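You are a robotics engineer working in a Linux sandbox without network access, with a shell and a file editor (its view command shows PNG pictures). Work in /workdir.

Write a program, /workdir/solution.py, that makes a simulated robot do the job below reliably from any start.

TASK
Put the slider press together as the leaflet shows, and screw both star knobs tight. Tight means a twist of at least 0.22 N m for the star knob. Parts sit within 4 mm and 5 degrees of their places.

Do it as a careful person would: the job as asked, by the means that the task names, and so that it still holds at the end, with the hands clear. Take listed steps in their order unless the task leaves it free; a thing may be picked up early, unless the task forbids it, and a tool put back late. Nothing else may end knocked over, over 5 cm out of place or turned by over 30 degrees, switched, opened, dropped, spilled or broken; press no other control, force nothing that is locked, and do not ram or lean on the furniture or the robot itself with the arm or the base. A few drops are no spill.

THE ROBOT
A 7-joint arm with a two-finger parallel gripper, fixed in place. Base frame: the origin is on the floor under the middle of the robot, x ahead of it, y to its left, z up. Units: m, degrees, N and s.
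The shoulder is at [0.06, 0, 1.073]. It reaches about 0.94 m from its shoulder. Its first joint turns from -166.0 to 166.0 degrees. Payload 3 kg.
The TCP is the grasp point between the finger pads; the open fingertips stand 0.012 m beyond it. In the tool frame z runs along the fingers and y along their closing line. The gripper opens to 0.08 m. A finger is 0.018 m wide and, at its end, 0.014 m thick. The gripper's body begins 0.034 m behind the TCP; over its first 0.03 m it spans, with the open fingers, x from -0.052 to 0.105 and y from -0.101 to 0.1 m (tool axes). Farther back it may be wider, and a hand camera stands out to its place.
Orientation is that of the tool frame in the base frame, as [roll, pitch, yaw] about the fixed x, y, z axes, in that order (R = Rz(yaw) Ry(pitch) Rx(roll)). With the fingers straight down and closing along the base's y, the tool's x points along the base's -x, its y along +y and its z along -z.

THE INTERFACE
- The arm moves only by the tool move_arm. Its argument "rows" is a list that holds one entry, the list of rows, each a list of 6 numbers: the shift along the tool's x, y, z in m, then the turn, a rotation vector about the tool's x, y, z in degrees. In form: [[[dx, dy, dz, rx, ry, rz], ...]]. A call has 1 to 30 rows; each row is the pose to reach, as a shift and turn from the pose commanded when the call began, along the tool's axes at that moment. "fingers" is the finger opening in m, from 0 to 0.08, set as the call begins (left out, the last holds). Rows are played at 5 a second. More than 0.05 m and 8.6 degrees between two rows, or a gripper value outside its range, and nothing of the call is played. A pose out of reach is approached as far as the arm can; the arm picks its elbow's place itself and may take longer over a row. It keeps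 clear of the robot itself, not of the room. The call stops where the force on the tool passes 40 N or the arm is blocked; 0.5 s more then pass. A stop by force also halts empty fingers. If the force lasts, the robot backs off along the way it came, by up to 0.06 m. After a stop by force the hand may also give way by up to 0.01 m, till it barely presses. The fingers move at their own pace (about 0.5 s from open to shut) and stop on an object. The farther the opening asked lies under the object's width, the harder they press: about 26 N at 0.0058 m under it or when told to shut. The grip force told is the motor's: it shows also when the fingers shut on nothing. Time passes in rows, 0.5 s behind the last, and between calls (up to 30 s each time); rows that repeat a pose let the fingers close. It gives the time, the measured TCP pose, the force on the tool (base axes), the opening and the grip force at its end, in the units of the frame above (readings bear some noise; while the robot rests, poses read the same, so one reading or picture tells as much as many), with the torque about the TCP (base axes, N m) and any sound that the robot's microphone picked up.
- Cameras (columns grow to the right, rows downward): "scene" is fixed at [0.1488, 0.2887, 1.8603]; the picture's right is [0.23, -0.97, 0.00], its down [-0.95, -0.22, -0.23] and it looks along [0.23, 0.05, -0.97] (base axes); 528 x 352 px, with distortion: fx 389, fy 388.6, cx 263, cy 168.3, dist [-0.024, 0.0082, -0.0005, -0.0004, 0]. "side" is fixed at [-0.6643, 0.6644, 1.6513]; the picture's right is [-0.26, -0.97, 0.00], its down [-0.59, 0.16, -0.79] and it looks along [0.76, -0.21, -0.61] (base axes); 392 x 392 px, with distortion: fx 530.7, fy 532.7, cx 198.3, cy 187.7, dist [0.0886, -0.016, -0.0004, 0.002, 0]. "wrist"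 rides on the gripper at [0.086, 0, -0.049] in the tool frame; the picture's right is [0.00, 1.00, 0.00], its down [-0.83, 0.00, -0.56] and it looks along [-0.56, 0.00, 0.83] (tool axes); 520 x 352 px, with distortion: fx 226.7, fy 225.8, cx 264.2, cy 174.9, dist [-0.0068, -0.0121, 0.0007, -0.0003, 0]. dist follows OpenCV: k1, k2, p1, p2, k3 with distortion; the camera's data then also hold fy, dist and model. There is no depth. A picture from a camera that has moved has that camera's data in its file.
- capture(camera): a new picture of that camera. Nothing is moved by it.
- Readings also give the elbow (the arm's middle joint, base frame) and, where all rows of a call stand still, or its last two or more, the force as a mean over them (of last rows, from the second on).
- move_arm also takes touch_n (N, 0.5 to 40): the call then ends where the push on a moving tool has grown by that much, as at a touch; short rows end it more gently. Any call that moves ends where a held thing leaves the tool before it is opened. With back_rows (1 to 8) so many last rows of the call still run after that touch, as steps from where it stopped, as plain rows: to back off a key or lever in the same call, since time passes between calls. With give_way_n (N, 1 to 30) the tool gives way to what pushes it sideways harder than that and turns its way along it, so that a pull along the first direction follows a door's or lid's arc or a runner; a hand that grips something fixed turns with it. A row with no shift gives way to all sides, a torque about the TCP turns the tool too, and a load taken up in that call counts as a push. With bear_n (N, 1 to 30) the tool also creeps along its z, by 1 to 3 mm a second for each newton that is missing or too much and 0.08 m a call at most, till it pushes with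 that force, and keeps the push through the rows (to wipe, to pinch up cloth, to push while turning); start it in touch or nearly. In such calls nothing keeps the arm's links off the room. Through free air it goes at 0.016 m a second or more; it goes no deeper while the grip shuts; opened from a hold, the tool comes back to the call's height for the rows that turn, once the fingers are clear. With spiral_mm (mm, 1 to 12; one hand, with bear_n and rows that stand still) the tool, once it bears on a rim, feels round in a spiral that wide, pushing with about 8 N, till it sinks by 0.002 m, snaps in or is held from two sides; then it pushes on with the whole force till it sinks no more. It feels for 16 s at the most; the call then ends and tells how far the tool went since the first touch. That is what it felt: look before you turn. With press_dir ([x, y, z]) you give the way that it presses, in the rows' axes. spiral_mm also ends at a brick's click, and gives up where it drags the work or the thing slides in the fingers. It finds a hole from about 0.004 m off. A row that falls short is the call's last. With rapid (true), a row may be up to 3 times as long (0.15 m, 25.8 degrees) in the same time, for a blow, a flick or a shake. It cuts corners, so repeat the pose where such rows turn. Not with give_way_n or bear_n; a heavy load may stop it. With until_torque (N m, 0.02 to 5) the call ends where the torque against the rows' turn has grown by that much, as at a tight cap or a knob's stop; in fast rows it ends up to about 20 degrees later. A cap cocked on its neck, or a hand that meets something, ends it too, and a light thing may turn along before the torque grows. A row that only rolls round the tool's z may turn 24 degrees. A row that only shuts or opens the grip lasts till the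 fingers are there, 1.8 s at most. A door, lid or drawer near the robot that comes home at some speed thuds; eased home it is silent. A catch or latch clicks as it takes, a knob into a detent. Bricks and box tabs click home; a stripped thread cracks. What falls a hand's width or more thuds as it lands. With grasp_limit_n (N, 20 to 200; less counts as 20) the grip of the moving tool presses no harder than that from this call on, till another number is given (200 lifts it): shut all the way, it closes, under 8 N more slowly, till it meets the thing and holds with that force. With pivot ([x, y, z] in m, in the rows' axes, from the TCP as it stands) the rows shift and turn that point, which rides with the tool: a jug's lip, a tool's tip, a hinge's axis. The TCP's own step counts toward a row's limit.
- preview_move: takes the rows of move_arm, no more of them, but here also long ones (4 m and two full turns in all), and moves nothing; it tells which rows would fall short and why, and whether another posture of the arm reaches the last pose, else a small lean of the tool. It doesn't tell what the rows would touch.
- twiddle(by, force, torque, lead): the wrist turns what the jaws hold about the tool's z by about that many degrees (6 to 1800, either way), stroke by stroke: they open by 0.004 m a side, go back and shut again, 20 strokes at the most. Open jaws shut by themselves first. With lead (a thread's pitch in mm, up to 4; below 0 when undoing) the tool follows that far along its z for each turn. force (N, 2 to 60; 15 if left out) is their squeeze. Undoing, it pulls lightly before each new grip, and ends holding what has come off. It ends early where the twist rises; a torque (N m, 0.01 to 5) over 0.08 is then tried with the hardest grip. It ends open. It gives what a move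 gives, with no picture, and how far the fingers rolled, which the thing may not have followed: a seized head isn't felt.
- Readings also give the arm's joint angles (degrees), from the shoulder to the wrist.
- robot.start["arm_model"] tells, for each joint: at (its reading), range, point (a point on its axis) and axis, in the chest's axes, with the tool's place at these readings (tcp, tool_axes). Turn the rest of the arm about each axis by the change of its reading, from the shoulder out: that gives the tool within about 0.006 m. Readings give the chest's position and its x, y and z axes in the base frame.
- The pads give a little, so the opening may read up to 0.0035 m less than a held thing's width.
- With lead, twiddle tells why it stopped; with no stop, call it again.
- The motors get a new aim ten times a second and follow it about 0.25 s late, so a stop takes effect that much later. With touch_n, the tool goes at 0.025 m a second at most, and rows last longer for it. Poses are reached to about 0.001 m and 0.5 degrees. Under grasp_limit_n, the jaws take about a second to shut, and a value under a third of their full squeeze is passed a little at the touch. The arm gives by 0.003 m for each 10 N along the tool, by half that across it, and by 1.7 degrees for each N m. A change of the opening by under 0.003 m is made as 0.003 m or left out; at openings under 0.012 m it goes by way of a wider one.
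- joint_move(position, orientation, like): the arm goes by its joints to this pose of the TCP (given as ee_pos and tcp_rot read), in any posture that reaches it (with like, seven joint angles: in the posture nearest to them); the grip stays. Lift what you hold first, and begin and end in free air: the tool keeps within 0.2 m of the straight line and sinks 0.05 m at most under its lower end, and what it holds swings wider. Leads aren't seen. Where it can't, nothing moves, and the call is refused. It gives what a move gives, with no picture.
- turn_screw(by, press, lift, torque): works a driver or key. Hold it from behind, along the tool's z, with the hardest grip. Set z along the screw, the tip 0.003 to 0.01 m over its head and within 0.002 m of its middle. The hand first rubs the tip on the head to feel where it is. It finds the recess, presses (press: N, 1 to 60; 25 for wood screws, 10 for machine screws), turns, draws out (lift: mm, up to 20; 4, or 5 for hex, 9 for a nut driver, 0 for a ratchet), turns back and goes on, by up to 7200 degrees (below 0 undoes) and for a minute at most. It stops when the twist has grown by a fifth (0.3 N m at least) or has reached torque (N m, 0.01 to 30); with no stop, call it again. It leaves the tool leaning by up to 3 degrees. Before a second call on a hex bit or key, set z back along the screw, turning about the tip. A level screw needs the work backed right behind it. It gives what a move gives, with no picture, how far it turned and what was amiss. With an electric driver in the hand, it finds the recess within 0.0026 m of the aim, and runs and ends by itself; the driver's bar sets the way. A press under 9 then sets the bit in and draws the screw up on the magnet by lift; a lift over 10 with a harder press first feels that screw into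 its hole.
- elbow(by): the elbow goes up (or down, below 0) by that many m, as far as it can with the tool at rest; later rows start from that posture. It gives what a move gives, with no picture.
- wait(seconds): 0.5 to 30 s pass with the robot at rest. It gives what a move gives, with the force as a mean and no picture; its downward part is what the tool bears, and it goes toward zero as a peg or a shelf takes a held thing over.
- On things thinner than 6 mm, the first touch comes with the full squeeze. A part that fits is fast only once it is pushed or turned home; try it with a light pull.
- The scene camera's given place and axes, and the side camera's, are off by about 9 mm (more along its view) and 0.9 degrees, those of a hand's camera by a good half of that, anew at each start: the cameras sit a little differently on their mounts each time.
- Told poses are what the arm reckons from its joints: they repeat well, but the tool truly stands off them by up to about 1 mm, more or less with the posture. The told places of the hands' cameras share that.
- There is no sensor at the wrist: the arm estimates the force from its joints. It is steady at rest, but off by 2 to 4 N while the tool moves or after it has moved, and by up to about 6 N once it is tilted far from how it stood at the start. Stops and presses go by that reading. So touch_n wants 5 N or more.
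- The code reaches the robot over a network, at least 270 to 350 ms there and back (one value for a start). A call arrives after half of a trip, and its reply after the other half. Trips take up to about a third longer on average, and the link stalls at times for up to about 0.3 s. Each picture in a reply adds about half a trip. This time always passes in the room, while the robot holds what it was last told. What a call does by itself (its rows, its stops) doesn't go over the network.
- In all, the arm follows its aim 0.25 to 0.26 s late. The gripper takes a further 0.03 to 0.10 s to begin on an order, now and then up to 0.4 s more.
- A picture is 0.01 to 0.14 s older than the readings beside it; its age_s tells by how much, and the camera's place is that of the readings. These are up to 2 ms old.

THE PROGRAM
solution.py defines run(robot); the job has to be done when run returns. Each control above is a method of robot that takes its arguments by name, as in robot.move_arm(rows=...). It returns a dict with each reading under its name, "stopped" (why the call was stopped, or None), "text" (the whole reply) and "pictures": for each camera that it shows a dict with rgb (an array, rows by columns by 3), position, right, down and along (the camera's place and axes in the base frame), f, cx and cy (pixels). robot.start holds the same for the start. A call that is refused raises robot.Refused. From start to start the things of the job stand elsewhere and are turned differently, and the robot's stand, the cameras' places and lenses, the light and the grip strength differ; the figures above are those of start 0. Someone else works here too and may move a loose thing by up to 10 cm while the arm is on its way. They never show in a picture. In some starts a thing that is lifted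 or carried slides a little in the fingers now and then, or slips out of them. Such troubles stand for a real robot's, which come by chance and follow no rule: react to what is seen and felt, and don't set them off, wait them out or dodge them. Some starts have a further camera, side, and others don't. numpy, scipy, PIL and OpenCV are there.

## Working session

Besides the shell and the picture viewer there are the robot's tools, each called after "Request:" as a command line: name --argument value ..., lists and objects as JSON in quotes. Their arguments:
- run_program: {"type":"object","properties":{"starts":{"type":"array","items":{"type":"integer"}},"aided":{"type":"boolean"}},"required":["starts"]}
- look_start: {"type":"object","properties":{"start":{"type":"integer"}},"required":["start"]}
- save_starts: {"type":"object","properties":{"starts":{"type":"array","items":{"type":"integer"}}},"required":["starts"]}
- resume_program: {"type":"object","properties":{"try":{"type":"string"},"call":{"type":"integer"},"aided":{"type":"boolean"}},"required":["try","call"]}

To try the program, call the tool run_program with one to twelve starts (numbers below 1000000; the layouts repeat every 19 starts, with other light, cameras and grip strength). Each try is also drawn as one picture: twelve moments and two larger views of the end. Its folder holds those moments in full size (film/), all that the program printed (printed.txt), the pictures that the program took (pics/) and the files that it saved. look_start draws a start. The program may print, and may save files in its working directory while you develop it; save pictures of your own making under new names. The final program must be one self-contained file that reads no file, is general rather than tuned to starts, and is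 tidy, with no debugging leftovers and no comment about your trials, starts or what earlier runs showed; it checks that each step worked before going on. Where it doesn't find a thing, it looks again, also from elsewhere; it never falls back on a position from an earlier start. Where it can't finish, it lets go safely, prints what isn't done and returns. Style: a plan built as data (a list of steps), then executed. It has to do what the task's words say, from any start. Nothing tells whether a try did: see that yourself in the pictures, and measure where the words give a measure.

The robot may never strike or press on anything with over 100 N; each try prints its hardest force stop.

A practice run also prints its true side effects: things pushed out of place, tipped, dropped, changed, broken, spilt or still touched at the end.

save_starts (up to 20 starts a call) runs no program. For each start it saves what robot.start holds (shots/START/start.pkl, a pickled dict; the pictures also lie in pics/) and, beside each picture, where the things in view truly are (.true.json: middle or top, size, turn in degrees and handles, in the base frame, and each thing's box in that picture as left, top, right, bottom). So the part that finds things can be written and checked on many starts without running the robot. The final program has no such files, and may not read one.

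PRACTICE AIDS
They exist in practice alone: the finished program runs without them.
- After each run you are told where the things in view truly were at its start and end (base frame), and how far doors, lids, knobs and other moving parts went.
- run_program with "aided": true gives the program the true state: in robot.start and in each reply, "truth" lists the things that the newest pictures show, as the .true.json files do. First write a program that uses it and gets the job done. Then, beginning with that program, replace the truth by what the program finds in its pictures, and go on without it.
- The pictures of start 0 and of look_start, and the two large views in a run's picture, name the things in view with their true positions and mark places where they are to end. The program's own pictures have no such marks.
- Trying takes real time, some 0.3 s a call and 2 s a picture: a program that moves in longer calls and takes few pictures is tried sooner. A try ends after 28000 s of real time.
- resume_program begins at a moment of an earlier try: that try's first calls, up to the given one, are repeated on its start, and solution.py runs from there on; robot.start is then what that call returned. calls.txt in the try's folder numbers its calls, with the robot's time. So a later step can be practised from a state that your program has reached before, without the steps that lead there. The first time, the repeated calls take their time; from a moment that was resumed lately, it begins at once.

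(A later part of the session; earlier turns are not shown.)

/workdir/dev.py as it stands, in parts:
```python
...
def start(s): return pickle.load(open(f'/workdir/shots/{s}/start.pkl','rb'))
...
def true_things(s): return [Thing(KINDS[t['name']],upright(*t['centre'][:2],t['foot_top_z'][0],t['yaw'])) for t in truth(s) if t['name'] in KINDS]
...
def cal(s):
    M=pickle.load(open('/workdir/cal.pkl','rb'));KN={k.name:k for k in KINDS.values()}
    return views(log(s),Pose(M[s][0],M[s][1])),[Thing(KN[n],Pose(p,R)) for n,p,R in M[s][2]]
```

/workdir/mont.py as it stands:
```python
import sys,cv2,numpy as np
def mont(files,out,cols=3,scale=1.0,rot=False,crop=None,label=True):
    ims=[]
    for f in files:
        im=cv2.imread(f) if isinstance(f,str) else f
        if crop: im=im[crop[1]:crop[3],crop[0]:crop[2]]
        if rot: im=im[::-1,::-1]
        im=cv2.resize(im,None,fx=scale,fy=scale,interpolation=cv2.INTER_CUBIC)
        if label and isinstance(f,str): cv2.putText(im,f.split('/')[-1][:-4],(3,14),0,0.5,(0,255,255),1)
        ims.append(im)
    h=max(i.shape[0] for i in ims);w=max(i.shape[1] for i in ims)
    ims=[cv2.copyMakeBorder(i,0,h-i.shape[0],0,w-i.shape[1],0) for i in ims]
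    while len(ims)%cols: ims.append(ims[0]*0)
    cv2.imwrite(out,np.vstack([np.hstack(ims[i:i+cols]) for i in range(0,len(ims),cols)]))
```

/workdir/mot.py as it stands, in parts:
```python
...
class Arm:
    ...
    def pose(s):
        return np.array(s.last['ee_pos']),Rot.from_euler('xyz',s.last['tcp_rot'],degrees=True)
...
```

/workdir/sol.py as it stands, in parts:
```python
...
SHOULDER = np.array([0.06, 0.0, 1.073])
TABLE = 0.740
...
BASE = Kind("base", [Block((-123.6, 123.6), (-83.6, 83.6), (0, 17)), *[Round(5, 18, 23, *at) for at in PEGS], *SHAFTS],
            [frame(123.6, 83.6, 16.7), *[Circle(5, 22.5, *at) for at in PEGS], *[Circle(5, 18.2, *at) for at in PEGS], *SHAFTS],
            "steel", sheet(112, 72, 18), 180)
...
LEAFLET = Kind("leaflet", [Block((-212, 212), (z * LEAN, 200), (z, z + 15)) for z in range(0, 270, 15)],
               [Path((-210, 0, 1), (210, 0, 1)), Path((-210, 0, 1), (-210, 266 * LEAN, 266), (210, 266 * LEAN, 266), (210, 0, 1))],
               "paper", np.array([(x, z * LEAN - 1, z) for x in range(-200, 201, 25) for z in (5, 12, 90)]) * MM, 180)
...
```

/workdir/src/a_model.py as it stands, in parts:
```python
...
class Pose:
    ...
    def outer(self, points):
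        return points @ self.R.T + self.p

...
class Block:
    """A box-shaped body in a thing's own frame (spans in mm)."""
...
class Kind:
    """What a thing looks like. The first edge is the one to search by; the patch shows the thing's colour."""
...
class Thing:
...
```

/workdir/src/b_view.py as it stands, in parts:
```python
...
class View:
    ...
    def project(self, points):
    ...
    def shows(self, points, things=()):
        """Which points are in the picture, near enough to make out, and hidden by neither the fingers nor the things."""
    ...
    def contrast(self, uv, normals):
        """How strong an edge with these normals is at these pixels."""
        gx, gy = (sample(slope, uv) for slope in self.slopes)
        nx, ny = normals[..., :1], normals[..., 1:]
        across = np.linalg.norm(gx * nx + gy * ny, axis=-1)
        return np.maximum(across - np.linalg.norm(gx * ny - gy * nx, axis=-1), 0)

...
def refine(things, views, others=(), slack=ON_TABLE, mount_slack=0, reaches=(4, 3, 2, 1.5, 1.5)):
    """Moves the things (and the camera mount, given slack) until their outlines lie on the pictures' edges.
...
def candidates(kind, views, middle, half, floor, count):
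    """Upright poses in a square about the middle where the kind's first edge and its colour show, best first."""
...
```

View /workdir/v/a.png

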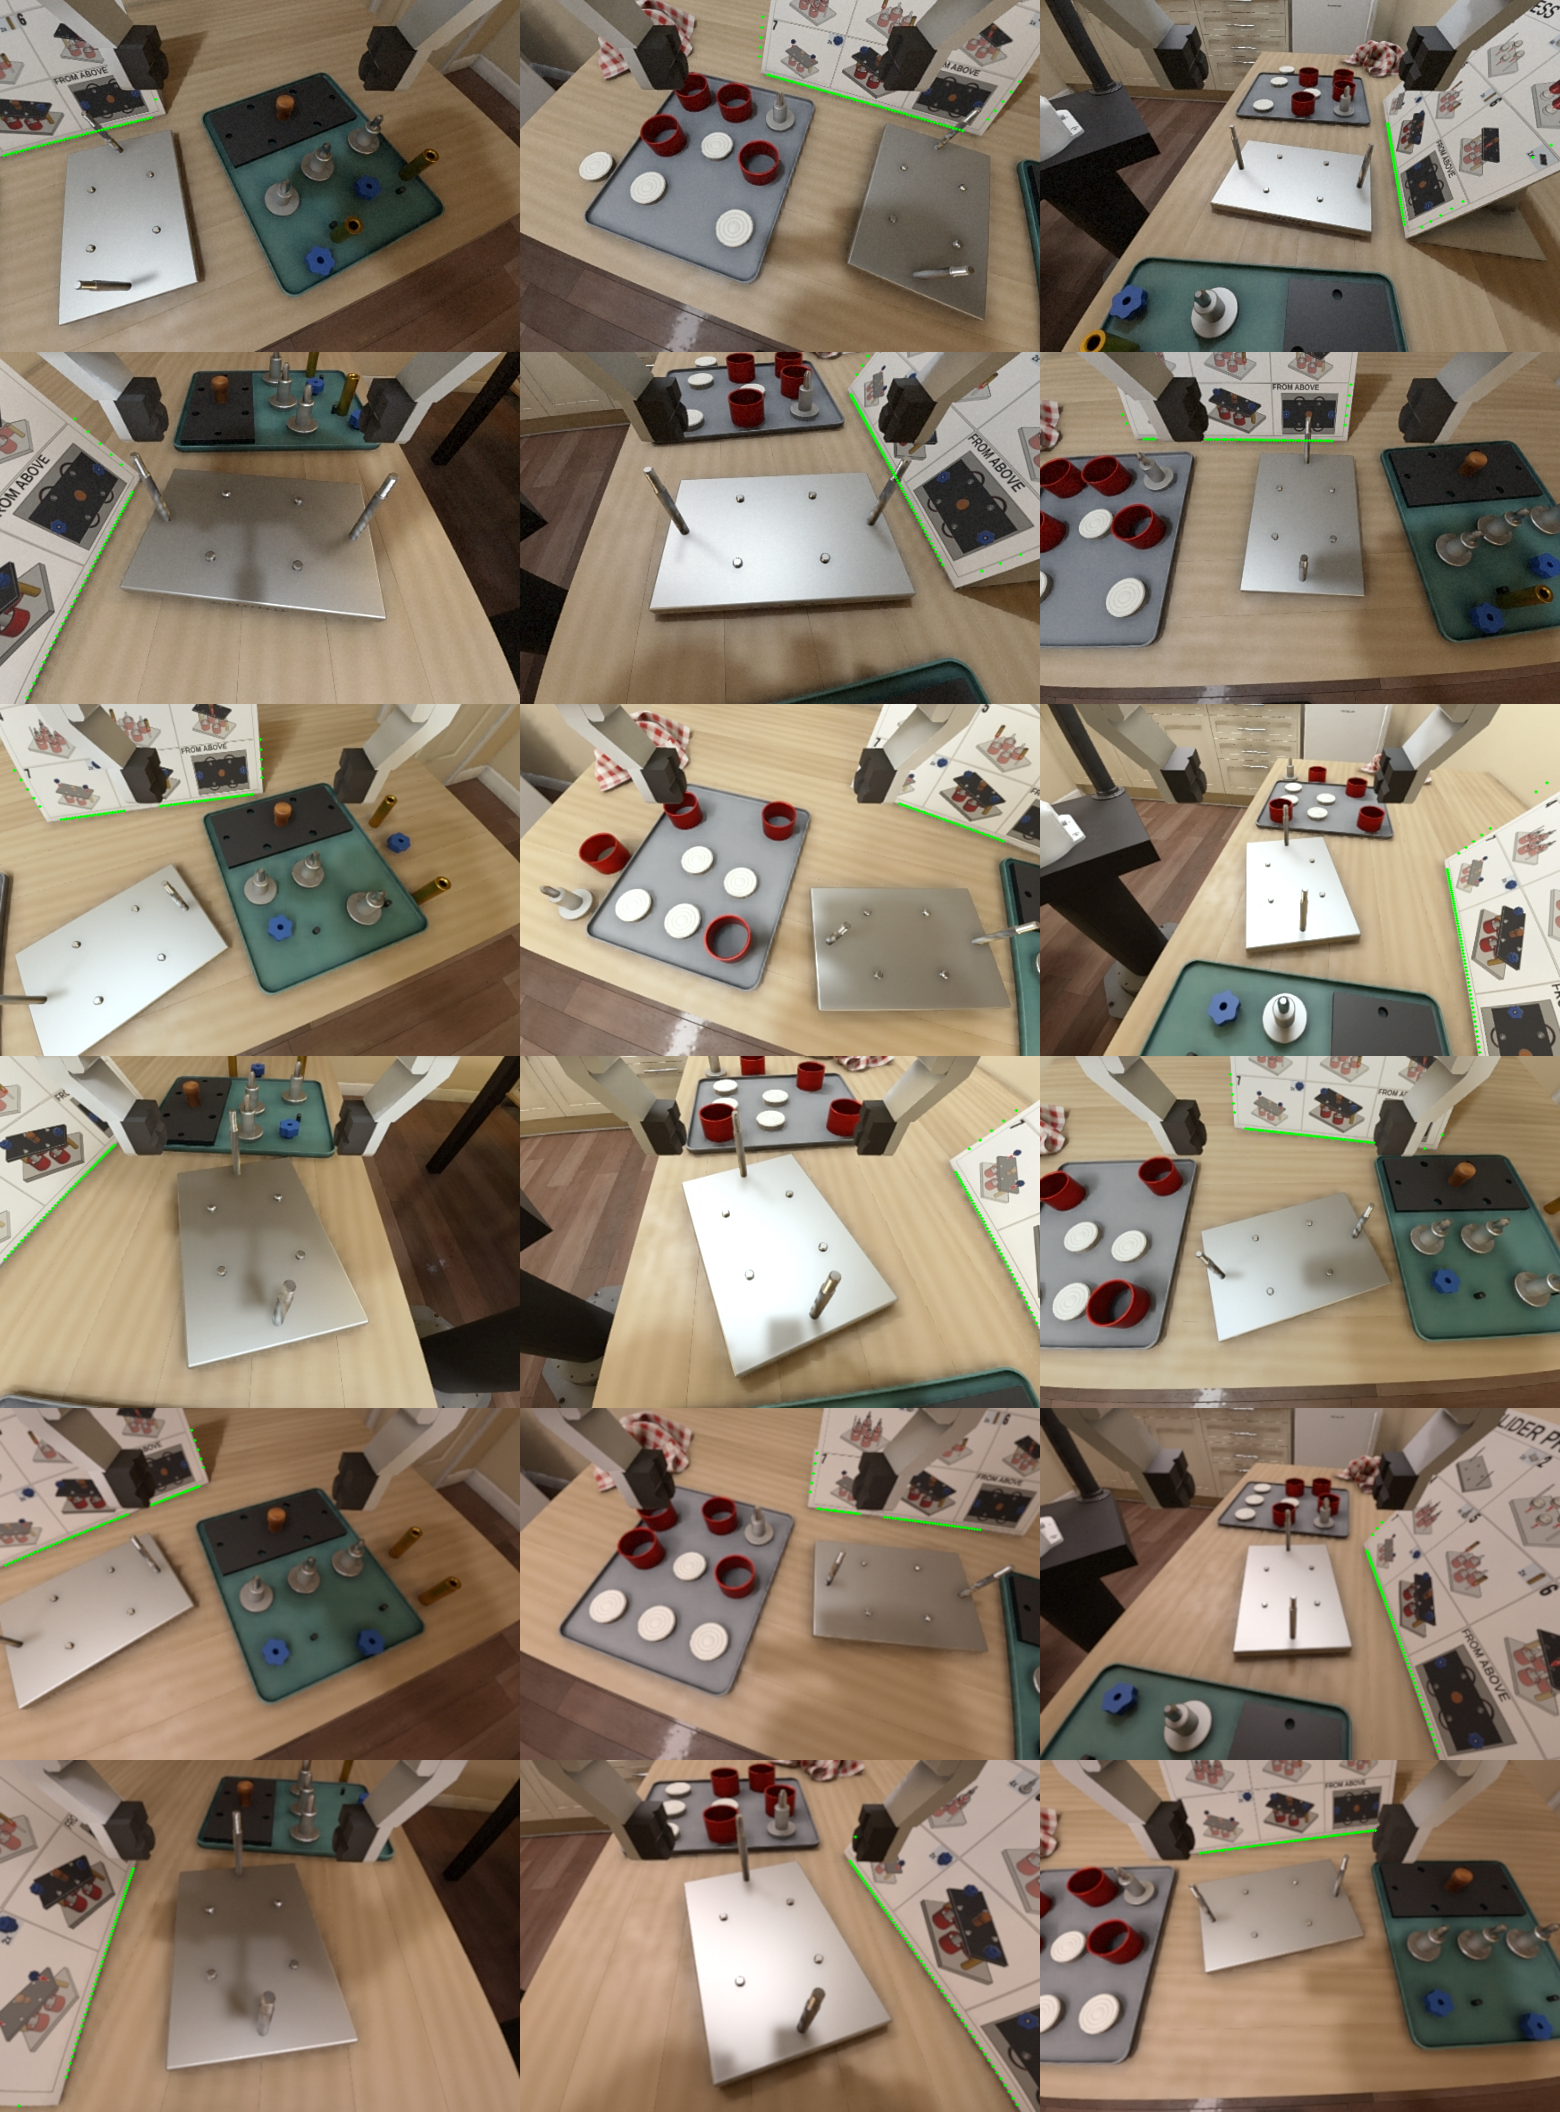

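```bash
cd /workdir; cat > /tmp/d3.py <<'E'
import sys,time;sys.path.insert(0,'/workdir')
from dev import *
for s in (0,12,14,4,7):
    V,T=cal(s);b=[t for t in T if t.kind is BASE][0]
    C=candidates(LEAFLET,V[:9],b.pose.p,.4,TABLE,3);t=Thing(Kind('l',[Block((0,1),(0,1),(-9,-8))],LEAFLET.edges[:1]),C[0][0])
    refine([t],V,reaches=(10,8,6,4,3,2));o=[]
    for sg in (-1,1):
        best=(0,)
        for lean in np.arange(14,40,1.):
            for x in np.arange(.15,.27,.002):
                L=np.linspace(.005,.25,40)[:,None];d=np.array([0,np.sin(np.radians(lean)),np.cos(np.radians(lean))])
                P=t.pose.outer(np.array([sg*x,0,0.001])+L*d);sc=0
                for v in V:
                    ok=v.shows(P)
                    if ok.any():
                        Q=P[ok];uv=v.project(Q);tg=v.project(Q+1e-4*(t.pose.R@d))-uv;n=tg[:,::-1]*[1,-1]/np.linalg.norm(tg,axis=1,keepdims=True)
                        sc+=np.minimum(v.contrast(uv,n),.12).sum()
                best=max(best,(sc,lean,x))
        o.append(np.round(best,3))
    print(s,o,o[0][2]+o[1][2])
E
python3 /tmp/d3.py
```

```text
0 [array([ 4.69, 24.  ,  0.23]), array([13.49, 27.  ,  0.19])] 0.42200000000000004
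12 [array([10.19, 28.  ,  0.22]), array([ 5.41, 21.  ,  0.21])] 0.424
14 [array([ 6.98, 27.  ,  0.16]), array([ 5.21, 23.  ,  0.23])] 0.396
4 [array([ 6.08, 22.  ,  0.19]), array([ 9.54, 26.  ,  0.23])] 0.42000000000000004
7 [array([ 9.15, 28.  ,  0.17]), array([ 6.42, 28.  ,  0.25])] 0.422
```

```bash
cd /workdir; cat > /tmp/r1.py <<'E'
import sys,time;sys.path.insert(0,'/workdir')
from dev import *
np.set_printoptions(precision=3)
st=start(0);print(st['arm_model']);print([k for k in st])
for s in range(19):
    st=start(s);T=true_things(s);r=[(np.linalg.norm((t.pose.p-SHOULDER)[:2]),t.kind.name) for t in T];r.sort()
    print(s,st['ee_pos'],st['tcp_rot'],st['chest position'],st["joints allow a turn about the tool's z of"],[(round(float(a),3),n) for a,n in r[-3:]],round(r[0][0],3))
E
python3 /tmp/r1.py
```

```text
{'at': [-5.1, -33.97, -0.78, 158.85, -0.52, 55.08, -5.5], 'range': [[-164.0, 164.0], [-99.0, 99.0], [-164.0, 164.0], [6.0, 174.0], [-164.0, 164.0], [-33.0, 179.0], [-209.0, 119.0]], 'point': [[0.06, 0.0, 0.0], [0.06, 0.0, 0.0], [-0.1159, 0.0157, 0.2621], [-0.0478, 0.0085, 0.3082], [0.3127, -0.0266, 0.1563], [0.3127, -0.0266, 0.1563], [0.4003, -0.035, 0.0493]], 'axis': [[0.0, 0.0, 1.0], [0.0889, 0.996, 0.0], [-0.5566, 0.0497, 0.8293], [0.1002, 0.9949, 0.0076], [0.8167, -0.0778, -0.5718], [0.095, 0.9955, 0.0002], [0.0008, 0.0002, -1.0]], 'slides': [False, False, False, False, False, False, False], 'tcp': [0.4004, -0.035, -0.0507], 'tool_axes': [[-1.0, -0.0008, -0.0008], [-0.0008, 1.0, 0.0002], [0.0008, 0.0002, -1.0]]}
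['stopped', 'text', 'time', 'ee_pos', 'tcp_rot', 'contact_force', 'ft_torque', 'grip_width', 'gripper_force', 'joint angles', 'elbow', 'chest position', 'chest axes', 'pictures', 'arm_model']Traceback (most recent call last):
  File "/tmp/r1.py", line 7, in <module>
    print(s,st['ee_pos'],st['tcp_rot'],st['chest position'],st["joints allow a turn about the tool's z of"],[(round(float(a),3),n) for a,n in r[-3:]],round(r[0][0],3))
                                                            ~~^^^^^^^^^^^^^^^^^^^^^^^^^^^^^^^^^^^^^^^^^^^^^
KeyError: "joints allow a turn about the tool's z of"
```

```bash
cd /workdir; sed -i "s/,st\[\"joints allow a turn about the tool's z of\"\]//; s/print(st\['arm_model'\]);print(\[k for k in st\])//" /tmp/r1.py; python3 /tmp/r1.py
```

```text
0 [0.4005, -0.0351, 1.0221] [180.0, 0.0, 180.0] [0.0002, 0.0001, 1.073] [(0.729, 'pressure plate'), (0.73, 'ring'), (0.767, 'ring')] 0.51
1 [0.3409, 0.1687, 1.0919] [-180.0, 0.0, -179.9] [-0.0001, -0.0, 1.073] [(0.776, 'ring'), (0.788, 'ring'), (0.83, 'ring')] 0.562
2 [0.4023, 0.0764, 1.0636] [-180.0, 0.0, 179.8] [-0.0, 0.0001, 1.0729] [(0.691, 'floor disc'), (0.708, 'ring'), (0.752, 'ring')] 0.442
3 [0.2754, 0.4678, 1.0509] [-180.0, 0.0, 180.0] [-0.0001, -0.0002, 1.0729] [(0.717, 'floor disc'), (0.741, 'ring'), (0.782, 'ring')] 0.464
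4 [0.4751, 0.0299, 1.0868] [-179.9, 0.1, -179.9] [-0.0002, -0.0001, 1.0729] [(0.791, 'sleeve'), (0.8, 'floor disc'), (0.828, 'ring')] 0.556
5 [0.4345, 0.0688, 1.0858] [180.0, 0.1, 179.8] [-0.0, 0.0002, 1.0731] [(0.727, 'ring'), (0.758, 'punch'), (0.767, 'ring')] 0.516
6 [0.5227, 0.0523, 1.007] [-180.0, 0.0, -179.9] [0.0002, 0.0001, 1.0731] [(0.774, 'ring'), (0.776, 'pressure plate'), (0.812, 'ring')] 0.544
7 [0.3895, 0.4021, 0.9847] [180.0, 0.0, -180.0] [0.0, 0.0, 1.0732] [(0.769, 'floor disc'), (0.776, 'ring'), (0.822, 'ring')] 0.494
8 [0.3097, 0.3646, 0.9882] [180.0, 0.0, 180.0] [0.0001, -0.0001, 1.0729] [(0.776, 'ring'), (0.786, 'punch'), (0.812, 'ring')] 0.556
9 [0.4339, 0.3177, 1.0047] [180.0, 0.0, -180.0] [0.0001, -0.0001, 1.073] [(0.805, 'ring'), (0.834, 'pressure plate'), (0.839, 'sleeve')] 0.586
10 [0.3321, 0.4001, 0.9843] [-179.9, 0.0, -180.0] [-0.0001, -0.0001, 1.073] [(0.783, 'punch'), (0.805, 'pressure plate'), (0.814, 'sleeve')] 0.525
11 [0.5094, 0.0467, 1.0094] [-180.0, -0.1, 179.9] [-0.0001, -0.0001, 1.073] [(0.792, 'ring'), (0.797, 'pressure plate'), (0.821, 'sleeve')] 0.553
12 [0.4064, 0.0159, 1.0415] [-180.0, 0.0, -180.0] [-0.0001, 0.0001, 1.0731] [(0.776, 'pressure plate'), (0.798, 'ring'), (0.814, 'sleeve')] 0.551
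13 [0.071, 0.4056, 1.0935] [179.8, 0.0, -179.9] [-0.0001, 0.0, 1.0729] [(0.796, 'ring'), (0.796, 'punch'), (0.832, 'ring')] 0.533
14 [0.4274, -0.009, 1.0605] [-180.0, 0.0, 180.0] [0.0001, 0.0001, 1.0731] [(0.729, 'pressure plate'), (0.736, 'ring'), (0.765, 'ring')] 0.516
15 [0.4659, 0.135, 0.9894] [180.0, 0.0, 180.0] [-0.0001, 0.0001, 1.073] [(0.724, 'floor disc'), (0.744, 'ring'), (0.78, 'punch')] 0.516
16 [0.3824, 0.3982, 1.0125] [-179.9, -0.1, 180.0] [-0.0002, 0.0001, 1.073] [(0.75, 'ring'), (0.753, 'pressure plate'), (0.769, 'punch')] 0.481
17 [0.2113, 0.3251, 1.0575] [-180.0, 0.0, -180.0] [0.0, -0.0001, 1.0729] [(0.76, 'floor disc'), (0.798, 'ring'), (0.824, 'ring')] 0.545
18 [0.4135, -0.0934, 1.0411] [-180.0, 0.0, -180.0] [0.0, 0.0, 1.0729] [(0.719, 'ring'), (0.778, 'pressure plate'), (0.865, 'punch')] 0.447
```

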